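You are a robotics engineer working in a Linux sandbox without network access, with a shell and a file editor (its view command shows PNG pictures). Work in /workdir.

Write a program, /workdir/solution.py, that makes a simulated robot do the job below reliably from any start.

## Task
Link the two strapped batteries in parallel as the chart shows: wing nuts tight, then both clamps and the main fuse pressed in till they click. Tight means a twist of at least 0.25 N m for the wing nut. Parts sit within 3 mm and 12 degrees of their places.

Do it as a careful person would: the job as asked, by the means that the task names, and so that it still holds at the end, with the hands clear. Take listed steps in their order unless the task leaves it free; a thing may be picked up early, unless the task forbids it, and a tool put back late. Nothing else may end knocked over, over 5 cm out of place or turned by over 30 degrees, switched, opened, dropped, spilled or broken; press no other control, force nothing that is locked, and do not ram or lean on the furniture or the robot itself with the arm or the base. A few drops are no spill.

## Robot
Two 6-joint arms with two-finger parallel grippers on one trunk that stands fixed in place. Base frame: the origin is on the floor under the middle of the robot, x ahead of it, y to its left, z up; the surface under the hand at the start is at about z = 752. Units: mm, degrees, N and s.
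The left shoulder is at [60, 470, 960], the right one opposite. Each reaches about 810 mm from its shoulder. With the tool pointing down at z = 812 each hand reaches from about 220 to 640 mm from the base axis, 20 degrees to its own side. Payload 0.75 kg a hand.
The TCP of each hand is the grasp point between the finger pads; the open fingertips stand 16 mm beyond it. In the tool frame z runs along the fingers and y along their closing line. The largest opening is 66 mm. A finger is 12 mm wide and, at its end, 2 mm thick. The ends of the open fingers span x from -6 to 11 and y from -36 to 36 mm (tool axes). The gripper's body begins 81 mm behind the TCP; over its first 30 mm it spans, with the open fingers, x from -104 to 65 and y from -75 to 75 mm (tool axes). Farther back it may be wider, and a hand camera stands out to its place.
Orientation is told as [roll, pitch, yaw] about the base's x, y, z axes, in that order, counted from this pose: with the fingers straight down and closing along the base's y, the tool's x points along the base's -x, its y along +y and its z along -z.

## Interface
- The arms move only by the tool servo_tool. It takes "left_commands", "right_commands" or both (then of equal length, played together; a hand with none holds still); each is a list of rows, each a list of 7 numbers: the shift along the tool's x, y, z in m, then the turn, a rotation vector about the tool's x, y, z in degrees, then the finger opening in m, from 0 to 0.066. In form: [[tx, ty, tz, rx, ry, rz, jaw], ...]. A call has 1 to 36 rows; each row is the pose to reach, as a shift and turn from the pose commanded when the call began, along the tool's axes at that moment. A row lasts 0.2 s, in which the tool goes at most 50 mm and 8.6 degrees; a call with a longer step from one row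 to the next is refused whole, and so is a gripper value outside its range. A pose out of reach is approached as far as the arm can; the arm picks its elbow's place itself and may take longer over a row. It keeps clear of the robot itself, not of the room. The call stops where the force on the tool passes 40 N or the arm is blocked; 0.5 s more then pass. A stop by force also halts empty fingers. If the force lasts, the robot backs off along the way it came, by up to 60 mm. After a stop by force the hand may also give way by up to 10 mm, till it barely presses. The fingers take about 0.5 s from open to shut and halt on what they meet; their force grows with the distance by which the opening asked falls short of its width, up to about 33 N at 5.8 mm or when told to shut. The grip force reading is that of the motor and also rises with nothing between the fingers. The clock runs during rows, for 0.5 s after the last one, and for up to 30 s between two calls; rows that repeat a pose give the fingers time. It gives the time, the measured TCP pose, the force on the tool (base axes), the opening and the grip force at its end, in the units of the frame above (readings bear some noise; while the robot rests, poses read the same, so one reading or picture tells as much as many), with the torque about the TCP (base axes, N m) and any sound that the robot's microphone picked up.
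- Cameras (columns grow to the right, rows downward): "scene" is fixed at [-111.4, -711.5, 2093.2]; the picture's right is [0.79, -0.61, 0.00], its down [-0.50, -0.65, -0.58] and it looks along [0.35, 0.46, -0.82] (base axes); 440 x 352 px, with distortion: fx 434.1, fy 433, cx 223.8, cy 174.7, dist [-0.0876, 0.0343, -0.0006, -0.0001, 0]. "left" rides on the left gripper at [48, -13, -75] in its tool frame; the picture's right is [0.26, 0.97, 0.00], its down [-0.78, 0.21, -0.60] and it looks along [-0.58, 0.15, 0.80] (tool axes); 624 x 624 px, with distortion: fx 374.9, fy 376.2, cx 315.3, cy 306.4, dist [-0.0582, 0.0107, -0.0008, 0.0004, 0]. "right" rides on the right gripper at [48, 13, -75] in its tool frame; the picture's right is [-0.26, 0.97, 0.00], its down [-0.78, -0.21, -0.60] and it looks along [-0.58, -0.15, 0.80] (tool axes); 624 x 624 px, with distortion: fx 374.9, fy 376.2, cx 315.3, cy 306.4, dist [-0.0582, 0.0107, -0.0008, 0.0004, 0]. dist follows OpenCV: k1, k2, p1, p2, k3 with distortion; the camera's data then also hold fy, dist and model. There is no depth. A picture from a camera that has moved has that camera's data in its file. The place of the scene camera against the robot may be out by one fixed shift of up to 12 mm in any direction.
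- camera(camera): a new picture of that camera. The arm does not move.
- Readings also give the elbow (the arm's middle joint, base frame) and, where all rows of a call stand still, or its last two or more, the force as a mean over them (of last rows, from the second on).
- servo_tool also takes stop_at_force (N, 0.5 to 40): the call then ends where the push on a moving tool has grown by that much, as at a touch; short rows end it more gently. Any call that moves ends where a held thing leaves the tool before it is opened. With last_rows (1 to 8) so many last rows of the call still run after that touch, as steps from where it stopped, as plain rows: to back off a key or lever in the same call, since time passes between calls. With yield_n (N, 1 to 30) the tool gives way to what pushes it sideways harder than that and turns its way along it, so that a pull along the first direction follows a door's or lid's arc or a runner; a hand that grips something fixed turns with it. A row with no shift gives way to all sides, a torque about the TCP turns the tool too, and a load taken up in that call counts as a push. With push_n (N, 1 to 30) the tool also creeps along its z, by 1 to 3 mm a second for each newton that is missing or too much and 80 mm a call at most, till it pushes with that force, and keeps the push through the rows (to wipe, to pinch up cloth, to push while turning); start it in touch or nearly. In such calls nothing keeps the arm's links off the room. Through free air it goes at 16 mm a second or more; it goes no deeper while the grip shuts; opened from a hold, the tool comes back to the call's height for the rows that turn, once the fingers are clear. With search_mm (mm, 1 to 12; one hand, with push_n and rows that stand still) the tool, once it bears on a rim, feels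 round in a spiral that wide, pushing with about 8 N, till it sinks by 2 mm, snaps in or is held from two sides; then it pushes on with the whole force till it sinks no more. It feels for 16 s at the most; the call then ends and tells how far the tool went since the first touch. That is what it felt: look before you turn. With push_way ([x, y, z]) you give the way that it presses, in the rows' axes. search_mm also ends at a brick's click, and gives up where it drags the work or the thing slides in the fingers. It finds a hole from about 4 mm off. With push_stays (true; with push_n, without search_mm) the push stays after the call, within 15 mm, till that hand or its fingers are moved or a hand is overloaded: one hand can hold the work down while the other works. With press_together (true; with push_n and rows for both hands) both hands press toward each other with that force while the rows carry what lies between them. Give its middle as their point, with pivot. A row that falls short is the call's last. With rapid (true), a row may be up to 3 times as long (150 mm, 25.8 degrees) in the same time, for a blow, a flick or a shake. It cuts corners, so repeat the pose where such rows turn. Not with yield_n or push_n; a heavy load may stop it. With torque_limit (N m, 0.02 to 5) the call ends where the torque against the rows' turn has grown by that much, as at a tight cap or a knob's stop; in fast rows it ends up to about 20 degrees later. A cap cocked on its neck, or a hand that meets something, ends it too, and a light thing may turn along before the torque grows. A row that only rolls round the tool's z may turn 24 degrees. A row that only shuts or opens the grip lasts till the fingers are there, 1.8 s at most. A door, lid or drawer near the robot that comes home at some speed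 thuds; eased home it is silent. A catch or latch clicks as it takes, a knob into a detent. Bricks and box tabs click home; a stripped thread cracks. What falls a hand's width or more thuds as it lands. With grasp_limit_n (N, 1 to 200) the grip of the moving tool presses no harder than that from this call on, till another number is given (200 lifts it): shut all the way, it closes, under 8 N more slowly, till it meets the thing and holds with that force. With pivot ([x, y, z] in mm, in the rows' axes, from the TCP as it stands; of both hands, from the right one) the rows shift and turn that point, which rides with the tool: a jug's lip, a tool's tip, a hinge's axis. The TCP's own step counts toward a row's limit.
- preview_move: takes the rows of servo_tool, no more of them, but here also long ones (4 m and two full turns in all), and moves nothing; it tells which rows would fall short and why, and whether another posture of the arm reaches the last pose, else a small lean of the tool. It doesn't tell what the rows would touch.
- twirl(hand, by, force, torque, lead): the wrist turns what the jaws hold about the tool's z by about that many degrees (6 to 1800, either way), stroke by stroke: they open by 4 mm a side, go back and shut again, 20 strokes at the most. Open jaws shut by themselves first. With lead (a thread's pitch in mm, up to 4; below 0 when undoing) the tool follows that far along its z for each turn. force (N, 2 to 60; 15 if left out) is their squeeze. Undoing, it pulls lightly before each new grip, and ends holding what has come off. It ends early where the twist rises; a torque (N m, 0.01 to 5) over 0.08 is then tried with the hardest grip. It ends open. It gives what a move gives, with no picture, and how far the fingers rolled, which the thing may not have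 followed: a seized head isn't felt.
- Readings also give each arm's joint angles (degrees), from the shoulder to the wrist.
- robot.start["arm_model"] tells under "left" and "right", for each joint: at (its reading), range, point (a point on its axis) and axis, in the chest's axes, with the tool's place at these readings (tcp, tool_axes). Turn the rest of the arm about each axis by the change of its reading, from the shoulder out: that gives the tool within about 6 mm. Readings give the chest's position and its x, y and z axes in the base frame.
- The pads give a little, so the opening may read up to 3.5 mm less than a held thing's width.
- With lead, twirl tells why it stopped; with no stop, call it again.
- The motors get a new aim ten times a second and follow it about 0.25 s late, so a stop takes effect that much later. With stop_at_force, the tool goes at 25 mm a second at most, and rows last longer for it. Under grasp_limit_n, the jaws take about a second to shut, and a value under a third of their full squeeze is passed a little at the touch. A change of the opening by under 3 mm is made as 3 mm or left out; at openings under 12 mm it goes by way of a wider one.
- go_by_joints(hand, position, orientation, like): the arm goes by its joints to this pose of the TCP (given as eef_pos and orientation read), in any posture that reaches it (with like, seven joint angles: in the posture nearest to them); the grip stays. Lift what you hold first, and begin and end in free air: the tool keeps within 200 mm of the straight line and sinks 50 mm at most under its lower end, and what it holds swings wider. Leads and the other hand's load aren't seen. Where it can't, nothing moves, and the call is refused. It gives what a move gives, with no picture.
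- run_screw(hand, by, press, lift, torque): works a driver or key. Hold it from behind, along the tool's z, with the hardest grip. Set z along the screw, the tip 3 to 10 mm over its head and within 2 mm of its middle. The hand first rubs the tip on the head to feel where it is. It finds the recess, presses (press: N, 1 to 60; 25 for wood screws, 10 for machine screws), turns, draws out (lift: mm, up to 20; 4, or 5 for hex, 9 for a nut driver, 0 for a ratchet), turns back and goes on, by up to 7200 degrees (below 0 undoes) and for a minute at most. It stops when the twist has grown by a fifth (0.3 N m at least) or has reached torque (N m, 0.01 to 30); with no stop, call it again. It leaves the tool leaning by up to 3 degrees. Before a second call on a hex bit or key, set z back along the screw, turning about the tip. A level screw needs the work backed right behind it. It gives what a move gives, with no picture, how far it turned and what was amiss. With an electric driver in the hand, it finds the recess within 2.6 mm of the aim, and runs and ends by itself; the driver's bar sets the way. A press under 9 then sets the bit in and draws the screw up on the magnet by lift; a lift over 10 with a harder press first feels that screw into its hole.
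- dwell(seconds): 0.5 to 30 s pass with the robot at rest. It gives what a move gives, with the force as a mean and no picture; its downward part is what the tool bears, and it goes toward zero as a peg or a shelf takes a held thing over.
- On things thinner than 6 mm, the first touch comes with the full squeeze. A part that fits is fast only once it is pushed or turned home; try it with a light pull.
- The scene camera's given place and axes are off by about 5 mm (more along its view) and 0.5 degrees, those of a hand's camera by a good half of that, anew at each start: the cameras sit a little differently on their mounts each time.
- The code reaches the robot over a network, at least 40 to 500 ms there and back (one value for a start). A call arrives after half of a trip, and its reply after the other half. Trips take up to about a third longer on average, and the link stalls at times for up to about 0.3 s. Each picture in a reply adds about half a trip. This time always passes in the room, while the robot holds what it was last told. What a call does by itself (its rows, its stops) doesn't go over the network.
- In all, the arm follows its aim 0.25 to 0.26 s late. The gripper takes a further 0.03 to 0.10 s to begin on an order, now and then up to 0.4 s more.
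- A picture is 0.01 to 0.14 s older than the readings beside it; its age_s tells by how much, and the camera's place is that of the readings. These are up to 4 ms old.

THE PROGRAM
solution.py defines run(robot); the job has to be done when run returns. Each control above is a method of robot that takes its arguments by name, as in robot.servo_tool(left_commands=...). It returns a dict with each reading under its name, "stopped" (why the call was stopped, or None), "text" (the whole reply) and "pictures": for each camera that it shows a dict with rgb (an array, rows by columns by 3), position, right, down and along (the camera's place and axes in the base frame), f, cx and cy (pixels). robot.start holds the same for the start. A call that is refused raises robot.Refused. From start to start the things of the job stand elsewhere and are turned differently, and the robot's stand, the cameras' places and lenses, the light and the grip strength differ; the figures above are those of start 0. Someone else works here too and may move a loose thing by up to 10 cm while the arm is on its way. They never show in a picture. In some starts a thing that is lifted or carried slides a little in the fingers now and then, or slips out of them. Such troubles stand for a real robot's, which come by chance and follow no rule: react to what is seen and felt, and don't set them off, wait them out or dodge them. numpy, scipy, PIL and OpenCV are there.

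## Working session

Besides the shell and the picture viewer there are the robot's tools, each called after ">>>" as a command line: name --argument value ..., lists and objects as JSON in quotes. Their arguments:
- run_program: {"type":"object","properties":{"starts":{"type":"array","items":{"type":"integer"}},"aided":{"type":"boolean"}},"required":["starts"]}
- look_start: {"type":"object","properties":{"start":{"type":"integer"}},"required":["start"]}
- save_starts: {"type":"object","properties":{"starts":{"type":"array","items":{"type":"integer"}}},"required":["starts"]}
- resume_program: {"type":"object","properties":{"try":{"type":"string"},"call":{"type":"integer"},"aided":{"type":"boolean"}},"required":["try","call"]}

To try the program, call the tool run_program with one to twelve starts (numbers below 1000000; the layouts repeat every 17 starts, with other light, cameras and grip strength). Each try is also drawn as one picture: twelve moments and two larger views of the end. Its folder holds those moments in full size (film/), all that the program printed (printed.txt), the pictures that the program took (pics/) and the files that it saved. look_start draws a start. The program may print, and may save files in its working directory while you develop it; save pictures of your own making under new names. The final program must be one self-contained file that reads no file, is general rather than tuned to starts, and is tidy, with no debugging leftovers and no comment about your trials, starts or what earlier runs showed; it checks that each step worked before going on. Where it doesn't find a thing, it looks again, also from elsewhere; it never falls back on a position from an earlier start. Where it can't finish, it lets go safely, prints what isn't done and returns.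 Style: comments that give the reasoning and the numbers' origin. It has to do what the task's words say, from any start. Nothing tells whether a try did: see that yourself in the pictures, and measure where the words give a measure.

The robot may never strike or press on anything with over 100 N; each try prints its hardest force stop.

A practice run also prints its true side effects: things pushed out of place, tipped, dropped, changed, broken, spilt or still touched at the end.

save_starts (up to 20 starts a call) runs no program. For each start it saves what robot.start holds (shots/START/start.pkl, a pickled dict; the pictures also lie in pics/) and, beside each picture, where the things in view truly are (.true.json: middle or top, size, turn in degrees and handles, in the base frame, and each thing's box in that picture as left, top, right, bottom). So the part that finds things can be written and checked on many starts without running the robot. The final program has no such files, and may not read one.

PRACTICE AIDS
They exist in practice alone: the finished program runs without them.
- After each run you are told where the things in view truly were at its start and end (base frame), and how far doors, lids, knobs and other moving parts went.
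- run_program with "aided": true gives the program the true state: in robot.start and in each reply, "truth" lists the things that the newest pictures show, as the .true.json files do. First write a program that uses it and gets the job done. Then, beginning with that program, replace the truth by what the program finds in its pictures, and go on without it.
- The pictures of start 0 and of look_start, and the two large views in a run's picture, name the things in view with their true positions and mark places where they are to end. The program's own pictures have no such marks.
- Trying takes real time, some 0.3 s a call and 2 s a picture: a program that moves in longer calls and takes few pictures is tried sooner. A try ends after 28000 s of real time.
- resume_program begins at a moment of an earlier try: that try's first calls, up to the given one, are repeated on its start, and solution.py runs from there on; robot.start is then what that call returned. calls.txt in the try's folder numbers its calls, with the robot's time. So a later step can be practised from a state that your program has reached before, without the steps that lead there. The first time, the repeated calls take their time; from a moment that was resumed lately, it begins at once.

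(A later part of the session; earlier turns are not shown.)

```bash
cd /workdir; ls; ls src dev; wc -l src/*
```

```text
dev
pics
runs
shots
solution.py
src
start0
view
dev:
__pycache__
all.py
ba.py
banks.pkl
banks.py
base0.py
build.py
c.sh
cam0.py
e1.py
e10.py
e11.py
e12.py
e13.py
e14.py
e15.py
e16.py
e17.py
e18.py
e19.py
e2.py
e20.py
e21.py
e22.py
e23.py
e24.py
e25.py
e26.py
e27.py
e28.py
e29.py
e3.py
e4.py
e5.py
e6.py
e7.py
e8.py
e9.py
ed.py
fit1.py
fr.py
fr2.py
fr3.py
fr4.py
fr5.py
fr6.py
g_batt.pkl
g_batt.py
g_fing.py
g_parts.py
g_parts2.py
harness.py
jl.py
kin0.py
layouts.py
lib.py
mont.py
o.sh
ortho.py
s.sh
sfm.py
show.py
src_046
t10.py
t11.py
t12.py
t13.py
t2.py
t3.py
t4.py
t5.py
t6.py
t7.py
t8.py
t9.py
t_first.py
tl.py
use.sh
wrench.py
x.py

src:
p1_geom.py
p2_vision.py
p3_models.py
p4_calib.py
p5_motion.py
p6_job.py
p7_links.py
p8_nuts.py
p9_job.py
   156 src/p1_geom.py
   295 src/p2_vision.py
   163 src/p3_models.py
   224 src/p4_calib.py
   240 src/p5_motion.py
   380 src/p6_job.py
   144 src/p7_links.py
   262 src/p8_nuts.py
   153 src/p9_job.py
  2017 total
```

```bash
cd /workdir; cat src/p1_geom.py src/p2_vision.py
```

```text
from collections import namedtuple

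import cv2
import numpy as np
from scipy.optimize import least_squares, minimize
from scipy.spatial import ConvexHull
from scipy.spatial.transform import Rotation

# ------------------------------------------------------------------ poses
# A pose is a 4 x 4 matrix (mm). A small change of one is six numbers: a shift (mm) and a turn
# about its own origin (a rotation vector in degrees), both along the outer frame's axes.

X, Y, Z = np.eye(3)
HANDS = ("left", "right")
SIDE = {"left": 1.0, "right": -1.0}
DOWN = np.diag([-1.0, 1.0, -1.0])       # the tool's axes at orientation [0, 0, 0]
inv = np.linalg.inv
norm = np.linalg.norm


def unit(v):
    return v / np.maximum(norm(v, axis=-1, keepdims=True), 1e-9)


def turn(vector):
    return Rotation.from_rotvec(vector, degrees=True).as_matrix()


def turn_of(rotation):
    return Rotation.from_matrix(rotation).as_rotvec(degrees=True)


def pose(place=(0, 0, 0), rotation=np.eye(3)):
    result = np.eye(4)
    result[:3, :3], result[:3, 3] = rotation, place
    return result


def upright(place, yaw=0.0):
    return pose(place, turn(Z * yaw))


def at(frame, points):
    return np.asarray(points, float) @ frame[:3, :3].T + frame[:3, 3]


def shifted(frame, shift):
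    return pose(frame[:3, 3] + shift, frame[:3, :3])


def nudged(frame, change):
    return pose(frame[:3, 3] + change[:3], turn(change[3:]) @ frame[:3, :3])


def change_to(start, end):
    return np.r_[end[:3, 3] - start[:3, 3], turn_of(end[:3, :3] @ start[:3, :3].T)]


def turned_about(frame, point, vector):
    rotation = turn(vector)
    return pose(point + rotation @ (frame[:3, 3] - point), rotation @ frame[:3, :3])


def heading(vector):
    return np.degrees(np.arctan2(vector[1], vector[0]))


def way(yaw):
    return turn(Z * yaw)[:, 0]


def wrap(angle, period=360.0):
    return (angle + period / 2) % period - period / 2


def angle_between(a, b):
    return np.degrees(np.arccos(np.clip(unit(a) @ unit(b), -1, 1)))


def in_axes(covariance, rotation):
    """The covariance of a pose change, given along the rotation's axes, in the outer frame's."""
    both = np.kron(np.eye(2), rotation)
    return both @ covariance @ both.T


def carried(covariance, offset):
    """The covariance of a pose change, told about a point this far from its origin."""
    lever = np.eye(6)
    lever[:3, 3:] = np.cross(np.radians(np.eye(3)), offset).T
    return lever @ covariance @ lever.T


def spread(*sigmas):
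    return np.diag(np.square(sigmas, dtype=float))


# ------------------------------------------------------------------ the arms' kinematics
# Lengths and joint ranges from robot.start["arm_model"]; the joint that never moves is left out.

UPPER_ARM, FOREARM, WRIST_TO_TCP = np.array([60.0, 0.0, 300.0]), 300.0, 199.7
FULL_REACH = norm(UPPER_ARM) + FOREARM
JOINT_LOW = np.array([-175, -104, 2, -175, -105, -175])
JOINT_HIGH = np.array([175, 70, 178, 175, 126, 175])


def shoulder(hand):
    return np.array([60.0, 470.0 * SIDE[hand], 960.0])


def _about_y(angle):
    return np.array([[np.cos(angle), 0, np.sin(angle)], [0, 1, 0], [-np.sin(angle), 0, np.cos(angle)]])


def _about_z(angle):
    return np.array([[np.cos(angle), -np.sin(angle), 0], [np.sin(angle), np.cos(angle), 0], [0, 0, 1]])


def forward(hand, joints):
    q, sense = np.radians(joints), -SIDE[hand]
    upper = _about_z(sense * q[0]) @ _about_y(q[1])
    lower = upper @ _about_y(q[2])
    tool = lower @ _about_z(sense * q[3]) @ _about_y(q[4]) @ _about_z(sense * q[5])
    return pose(shoulder(hand) + upper @ UPPER_ARM + lower[:, 2] * FOREARM + tool[:, 2] * WRIST_TO_TCP, tool)


def stretch(hand, tool):
    """The distance from the shoulder to the wrist."""
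    return norm(tool[:3, 3] - tool[:3, 2] * WRIST_TO_TCP - shoulder(hand))


def backward(hand, tool, like=None):
    """The joints for a pose, elbow up; beyond the reach, those of the stretched arm.
    The wrist bends forward, unless the joints given as like show that it has turned over."""
    wrist = tool[:3, 3] - tool[:3, 2] * WRIST_TO_TCP - shoulder(hand)
    upper, crank, sense = norm(UPPER_ARM), np.arctan2(UPPER_ARM[0], UPPER_ARM[2]), -SIDE[hand]
    bend = np.arccos(np.clip((wrist @ wrist - upper ** 2 - FOREARM ** 2) / (2 * upper * FOREARM), -1, 1))
    swing = np.arctan2(wrist[1], wrist[0])
    lean = (np.arctan2(norm(wrist[:2]), wrist[2]) - crank
            - np.arctan2(FOREARM * np.sin(bend), upper + FOREARM * np.cos(bend)))
    rest = (_about_z(swing) @ _about_y(lean + bend + crank)).T @ tool[:3, :3]
    joints = np.degrees([sense * swing, lean, bend + crank, sense * np.arctan2(rest[1, 2], rest[0, 2]),
                         np.arccos(np.clip(rest[2, 2], -1, 1)), sense * np.arctan2(rest[2, 1], -rest[2, 0])])
    if like is not None and abs(wrap(joints[3] - like[3])) > 90:
        joints[3:] = wrap(joints[3] + 180), -joints[4], wrap(joints[5] + 180)
    return joints


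def aimed(place, yaw=0.0, tilt=0.0, lean=0.0, point=(0, 0, 0)):
    """A tool pose with a point of the tool at a place. The fingers point down and close across the
    heading yaw; tilt swings them out along that heading, and lean to its left."""
    rotation = turn(Z * yaw) @ turn(X * lean) @ turn(-Y * tilt) @ DOWN
    return pose(place - rotation @ point, rotation)


def levelled(frame):
    return upright(frame[:3, 3], heading(frame[:3, 0]))


# ------------------------------------------------------------------ shapes and their edges
# Things are found by laying a wire model over a picture and pulling its edges onto the picture's.
# An edge's kind says how its inner side differs from its outer one.

ANY, LIGHT, DARK, RED, YELLOW, BLUE, UNRED, UNYELLOW, HIDDEN = range(9)
KIND_CHANNEL = np.array([0, 0, 0, 1, 2, 2, 1, 2])       # brightness, redness, yellowness
KIND_SIGN = np.array([0, 1, -1, 1, 1, -1, -1, -1])
CHANNELS = np.array([[0.33, 0.34, 0.33], [1.0, -1.0, 0.0], [0.5, 0.5, -1.0]], np.float32)


class Shape:
    """Edge samples plus the convex solids that may hide them."""

    def __init__(self, step=2.0):
        self.step = step
        self.rows, self.cones, self.solids = [], [], []

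    def _add(self, points, tangent, out, face1, face2, outline, crease):
        vectors = np.broadcast_arrays(points, tangent, out, face1, face2)
        self.rows.append(np.c_[np.hstack(vectors), np.tile([outline, crease], (len(points), 1))])

    def _fractions(self, length, step=None):
        count = max(1, int(round(length / (step or self.step))))
        return (np.arange(count)[:, None] + 0.5) / count

    def line(self, a, b, out, kind, step=None):
        """An edge that shows from every side."""
        a, b = np.asarray(a, float), np.asarray(b, float)
        self._add(a + (b - a) * self._fractions(norm(b - a), step), unit(b - a), out, 0 * Z, 0 * Z, kind, kind)
        return self

    def mark(self, corners, kind, sides=None, step=None):
        """A flat figure that faces up, its corners listed counter-clockwise."""
        corners = np.asarray(corners, float)
        for i in sides or range(len(corners)):
            a, b = corners[i], corners[(i + 1) % len(corners)]
            self._add(a + (b - a) * self._fractions(norm(b - a), step), unit(b - a),
                      np.cross(unit(b - a), Z), Z, -Z, kind, HIDDEN)
        return self

    def rim(self, centre, face, radius, outline, crease=ANY, wall=1, step=None, arc=(0, 360)):
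        """The round edge of a face: its outer edge (wall 1), a hole's (-1) or a flat mark's (0)."""
        face = unit(np.asarray(face, float))
        first = X if abs(face[0]) < 0.9 else Z
        span = np.radians(arc[1] - arc[0])
        angles = np.radians(arc[0]) + span * self._fractions(span * radius, step)
        radial = np.cos(angles) * first + np.sin(angles) * np.cross(face, first)
        self._add(centre + radius * radial, np.cross(face, radial), radial, face,
                  radial if wall > 0 else -face, outline, crease)
        return self

    def band(self, centre, axis, radius, kind):
        """A line round a level cylinder; the axis points from the line's inner side to its outer one."""
        angles = 2 * np.pi * self._fractions(2 * np.pi * radius)
        radial = np.cos(angles) * Z + np.sin(angles) * np.cross(axis, Z)
        self._add(centre + radius * radial, np.cross(axis, radial), axis, radial, -radial, kind, HIDDEN)
        return self

    def cone(self, a, b, radius_a, radius_b, kind, solid=True, step=None):
        """The side of a cylinder or cone; its outline depends on the eye's place."""
        a, b = np.asarray(a, float), np.asarray(b, float)
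        if kind != HIDDEN:
            self.cones.append((a, b, radius_a, radius_b, kind, self._fractions(norm(b - a), step)))
        if solid:
            axis = unit(b - a)
            first = X if abs(axis[0]) < 0.9 else Z
            angles = np.arange(12)[:, None] * np.pi / 6
            radial = np.cos(angles) * first + np.sin(angles) * np.cross(axis, first)
            self.block(np.r_[a + radius_a * radial, b + radius_b * radial], HIDDEN, HIDDEN)
        return self

    def block(self, corners, outline, crease=ANY, step=None, keep=None):
        """A convex solid; keep(points) picks the part of its edges that is really there."""
        corners = np.asarray(corners, float)
        hull = ConvexHull(corners)
        self.solids.append(np.unique(hull.equations.round(6), axis=0))
        if outline == HIDDEN and crease == HIDDEN:
            return self
        edges = {}
        for i, triangle in enumerate(hull.simplices):
            for k, j in enumerate(hull.neighbors[i]):
                if j > i and hull.equations[i, :3] @ hull.equations[j, :3] < 0.95:
                    edges[tuple(sorted(np.delete(triangle, k)))] = hull.equations[[i, j], :3]
        for (i, j), faces in sorted(edges.items()):
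            a, b = corners[i], corners[j]
            points = a + (b - a) * self._fractions(norm(b - a), step)
            points = points[keep(points)] if keep else points
            self._add(points, unit(b - a), faces.sum(0), *faces, outline, crease)
        return self

    def samples(self, eye):
        """Points, tangents, outward directions and kinds of the edges, seen from the eye."""
        rows = np.concatenate(self.rows) if self.rows else np.zeros((0, 17))
        to_eye = unit(eye - rows[:, :3])
        facing = [(rows[:, k:k + 3] * to_eye).sum(1) for k in (9, 12)]
        kinds = np.where(np.minimum(*facing) > 0.08, rows[:, 16], rows[:, 15])
        kinds[(np.maximum(*facing) < 0.08) & rows[:, 9:12].any(1)] = HIDDEN
        parts = [np.c_[rows[:, :9], kinds]]
        for a, b, radius_a, radius_b, kind, fractions in self.cones:
            axis = unit(b - a)
            across = eye - a - axis * ((eye - a) @ axis)
            radius_at_eye = radius_a + (radius_b - radius_a) * ((eye - a) @ axis) / norm(b - a)
            lean = radius_at_eye / max(norm(across), 1e-6)
            for side in (1, -1):
                radial = (np.clip(lean, -1, 1) * unit(across)
                          + side * np.sqrt(max(0, 1 - lean ** 2)) * np.cross(axis, unit(across)))
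                start, end = a + radius_a * radial, b + radius_b * radial
                rest = np.r_[unit(end - start), radial, kind if abs(lean) < 0.7 else HIDDEN]
                parts.append(np.c_[start + (end - start) * fractions, np.tile(rest, (len(fractions), 1))])
        rows = np.concatenate(parts)
        return rows[:, :3], rows[:, 3:6], rows[:, 6:9], rows[:, 9].astype(int)

    def hides(self, eye, points, margin=-0.25):
        """Which of the points lie behind a solid, grown by the margin."""
        hidden = np.zeros(len(points), bool)
        for planes in self.solids:
            start = planes[:, :3] @ eye + planes[:, 3] - margin
            rate = (points - eye) @ planes[:, :3].T
            with np.errstate(divide="ignore", invalid="ignore"):
                crossing = -start / rate
            enters = np.where(rate < 0, crossing, 0).max(1)
            leaves = np.where(rate >= 0, crossing, 1).min(1)
            hidden |= np.maximum(enters, 0) < np.minimum(leaves, 1)
        return hidden


def box(xs, ys, zs):
    return np.array([(x, y, z) for x in xs for y in ys for z in zs], float)


def rectangle(x0, x1, y0, y1, z):
    return np.array([(x0, y0, z), (x1, y0, z), (x1, y1, z), (x0, y1, z)], float)


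# A fitted pose; share is the part of the visible edge samples that found their edge, count their number.
Match = namedtuple("Match", "pose information share count")


class Picture:
    """One camera picture, with the search for edges in it. Points are in the camera's frame."""

    def __init__(self, data):
        self.rgb = np.ascontiguousarray(data["rgb"])
        self.focal = np.array([data["f"], data.get("fy", data["f"])])
        self.centre = np.array([data["cx"], data["cy"]])
        self.dist = np.array(data.get("dist", np.zeros(5)), float)
        self.size = np.array(self.rgb.shape[1::-1])
        self.channels = cv2.GaussianBlur(self.rgb.astype(np.float32), (0, 0), 0.7) @ CHANNELS.T
        self._slopes = {}
        self.screens = []                # (shape, its pose in the camera's frame, margin): in the way

    def pixels(self, points):
        flat = points[..., :2] / np.maximum(points[..., 2:], 5.0)
        x, y = flat[..., 0], flat[..., 1]
        k1, k2, p1, p2 = self.dist[:4]
        r2 = np.minimum(x * x + y * y, 2.0)
        skew = np.stack([2 * p1 * x * y + p2 * (r2 + 2 * x * x), p1 * (r2 + 2 * y * y) + 2 * p2 * x * y], -1)
        return (flat * (1 + k1 * r2 + k2 * r2 ** 2)[..., None] + skew) * self.focal + self.centre

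    def rays(self, pixels):
        matrix = np.array([[self.focal[0], 0, self.centre[0]], [0, self.focal[1], self.centre[1]], [0, 0, 1]])
        flat = cv2.undistortPoints(np.asarray(pixels, float).reshape(-1, 1, 2), matrix, self.dist)[:, 0]
        return np.c_[flat, np.ones(len(flat))]

    def shows(self, points, border=4):
        pixels = self.pixels(points)
        seen = (points[:, 2] > 20) & (pixels > border).all(1) & (pixels < self.size - 1 - border).all(1)
        for shape, frame, margin in self.screens:
            back = inv(frame)
            seen[seen] = ~shape.hides(back[:3, 3], at(back, points[seen]), margin)
        return seen

    def outline(self, shape, frame):
        """The shape's visible edge samples: index, point, pixel, outward normal in the picture, kind."""
        eye = inv(frame)[:3, 3]
        points, tangents, outs, kinds = shape.samples(eye)
        index = np.flatnonzero((kinds != HIDDEN) & self.shows(at(frame, points)))
        index = index[~shape.hides(eye, points[index])]
        pixels, ahead, beside = (self.pixels(at(frame, points[index] + 0.2 * step))
                                 for step in (0, tangents[index], outs[index]))
        normals = unit(ahead - pixels)[:, ::-1] * [1, -1]
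        normals *= np.where((normals * (beside - pixels)).sum(1) < 0, -1, 1)[:, None]
        return index, points[index], pixels, normals, kinds[index]

    def edges(self, pixels, normals, kinds, reach):
        """For each sample, how far along its normal the likeliest edge lies, and how clear it is (0 to 1)."""
        half = int(np.ceil(reach)) + 2
        steps = np.arange(-half, half + 1.0)
        tangents = normals[:, ::-1] * [1, -1]
        grid = pixels[:, None] + steps[:, None] * normals[:, None]
        profile = np.mean([cv2.remap(self.channels, (grid + side * tangents[:, None]).astype(np.float32), None,
                                     cv2.INTER_LINEAR, borderMode=cv2.BORDER_REPLICATE)
                           for side in (-1.3, 0, 1.3)], 0)
        rows = np.arange(len(pixels))
        values = profile[rows, :, KIND_CHANNEL[kinds]]
        # Contrast as a share of the brightness there, so that shade and sunlight weigh alike.
        fall = (values[:, :-2] - values[:, 2:]) / (profile[:, :, 0].mean(1, keepdims=True) + 25)
        fall = np.where(KIND_SIGN[kinds, None] == 0, abs(fall), fall * KIND_SIGN[kinds, None])
        middle = fall[:, 1:-1]
        peaks = (middle >= fall[:, :-2]) & (middle > fall[:, 2:]) & (middle > 0)
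        merit = peaks * np.sqrt(abs(middle)) * np.exp(-0.7 * (steps[2:-2] / reach) ** 2)
        best = merit.argmax(1)
        before, top, after = (fall[rows, best + k] for k in range(3))
        offset = steps[best + 2] + np.clip(0.5 * (after - before) / np.maximum(2 * top - before - after, 1e-6), -1, 1)
        # Grain makes steps of about 2 %; from 8 % on an edge is beyond doubt.
        return offset, np.clip((top - 0.02) / 0.06, 0, 1) * peaks[rows, best]

    def slopes(self, blur):
        """The channels' gradients at this blur, as shares of the brightness."""
        if blur not in self._slopes:
            smooth = cv2.GaussianBlur(self.channels, (0, 0), blur)
            level = cv2.GaussianBlur(self.channels[..., :1], (0, 0), 2 * blur)[..., None] + 25
            self._slopes[blur] = np.stack([2 * blur * np.gradient(smooth, axis=k) / level for k in (1, 0)], -1)
        return self._slopes[blur]

    def merit(self, pixels, normals, kinds, blur):
        """For each try, a row of pixels, how well the blurred picture's edges agree with the samples (0 to 1)."""
        u, v = np.moveaxis(np.clip(np.rint(pixels), 0, self.size - 1).astype(int), -1, 0)
        slope = self.slopes(blur)[v, u, KIND_CHANNEL[kinds]]
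        fall = -(slope * normals).sum(-1)
        fall = np.where(KIND_SIGN[kinds] == 0, abs(fall), fall * KIND_SIGN[kinds])
        askew = abs(slope[..., 0] * normals[:, 1] - slope[..., 1] * normals[:, 0])
        return np.sqrt(np.clip((fall - askew) / 0.12, 0, 1)).mean(-1)

    def _motion(self, frame, points):
        """How the points' pixels move with each of the six changes of the pose."""
        placed = at(frame, points)
        moves = [np.tile(axis, (len(points), 1)) for axis in np.eye(3)]
        moves += [np.cross(np.radians(axis), placed - frame[:3, 3]) for axis in np.eye(3)]
        return (self.pixels(placed + 0.01 * np.array(moves)) - self.pixels(placed)).transpose(1, 2, 0) / 0.01

    def candidates(self, shape, guess, covariance, keep):
        """Likely poses near the guess, from random tries on the blurred picture, and how near they are (px)."""
        _, points, pixels, normals, kinds = self.outline(shape, guess)
        if len(points) < 8:
            return [], 0
        some = np.linspace(0, len(points) - 1, min(len(points), 90)).astype(int)
        points, pixels, normals, kinds = points[some], pixels[some], normals[some], kinds[some]
        root = np.linalg.cholesky(covariance + 1e-9 * np.eye(6))
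        motion = self._motion(guess, points) @ root
        doubt = np.median(norm(np.einsum("ni,nik->nk", normals, motion), axis=1))
        if doubt < 2:
            return [guess], 2 + 1.5 * doubt
        blur = 1.5 if doubt < 12 else 2.5
        random = np.random.default_rng(0)

        def merit(tries):
            moved = pixels + (tries @ motion.reshape(-1, 6).T).reshape(len(tries), -1, 2)
            return self.merit(moved, normals, kinds, blur) - 0.003 * (tries ** 2).sum(1)

        tries = 1.2 * random.standard_normal((int(np.clip(25 * doubt ** 2, 600, 9000)), 6))
        best = tries[np.argsort(-merit(tries))[:24]]
        for scatter in (0.25, 0.15, 0.08):
            near = best[:, None] + scatter * random.standard_normal((len(best), 50, 6))
            near[:, 0] = best
            best = near[np.arange(len(best)), merit(near.reshape(-1, 6)).reshape(len(best), -1).argmax(1)]
        chosen = []
        for one in best[np.argsort(-merit(best))]:
            if all(norm(motion @ (one - other), axis=1).mean() > 2 * blur for other in chosen):
                chosen.append(one)
        return [nudged(guess, root @ one) for one in chosen[:keep]], 2.5 * blur

    def refine(self, shape, frame, guess, covariance, reach):
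        """Pulls the pose onto the edges. Gives it with its information matrix and the edges' support."""
        prior = inv(covariance + 1e-9 * np.eye(6))
        for reach in (reach, max(0.6 * reach, 2.5), 2.5, 2.0):
            _, points, pixels, normals, kinds = self.outline(shape, frame)
            if len(points) < 8:
                return Match(frame, np.zeros((6, 6)), 0.0, 0.0)
            offsets, clear = self.edges(pixels, normals, kinds, reach)
            motion = np.einsum("ni,nik->nk", normals, self._motion(frame, points))
            step = np.zeros(6)
            for softness in (1.0, 0.5, 0.3, 0.3):
                # Neighbouring samples err together: each counts for 0.7 px, and 80 of them at most.
                weights = clear / (1 + ((offsets - motion @ step) / (softness * reach)) ** 2) ** 2
                weights *= min(1, 80 / len(points)) / 0.7 ** 2
                information = motion.T @ (motion * weights[:, None])
                step = np.linalg.solve(information + prior,
                                       motion.T @ (weights * offsets) + prior @ change_to(frame, guess))
            frame = nudged(frame, step)
        support = clear * np.exp(-((offsets - motion @ step) / 1.3) ** 2)
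        return Match(frame, information, support.mean(), support.sum())

    def match(self, shape, guesses, covariance, keep=3):
        """The shape's best pose near any of the guesses."""
        best = Match(guesses[0], np.zeros((6, 6)), 0.0, 0.0)
        for guess in guesses:
            starts, reach = self.candidates(shape, guess, covariance, keep)
            for start in starts:
                found = self.refine(shape, start, guess, covariance, reach)
                if found.share * np.sqrt(found.count) > best.share * np.sqrt(best.count):
                    best = found
        return best
```

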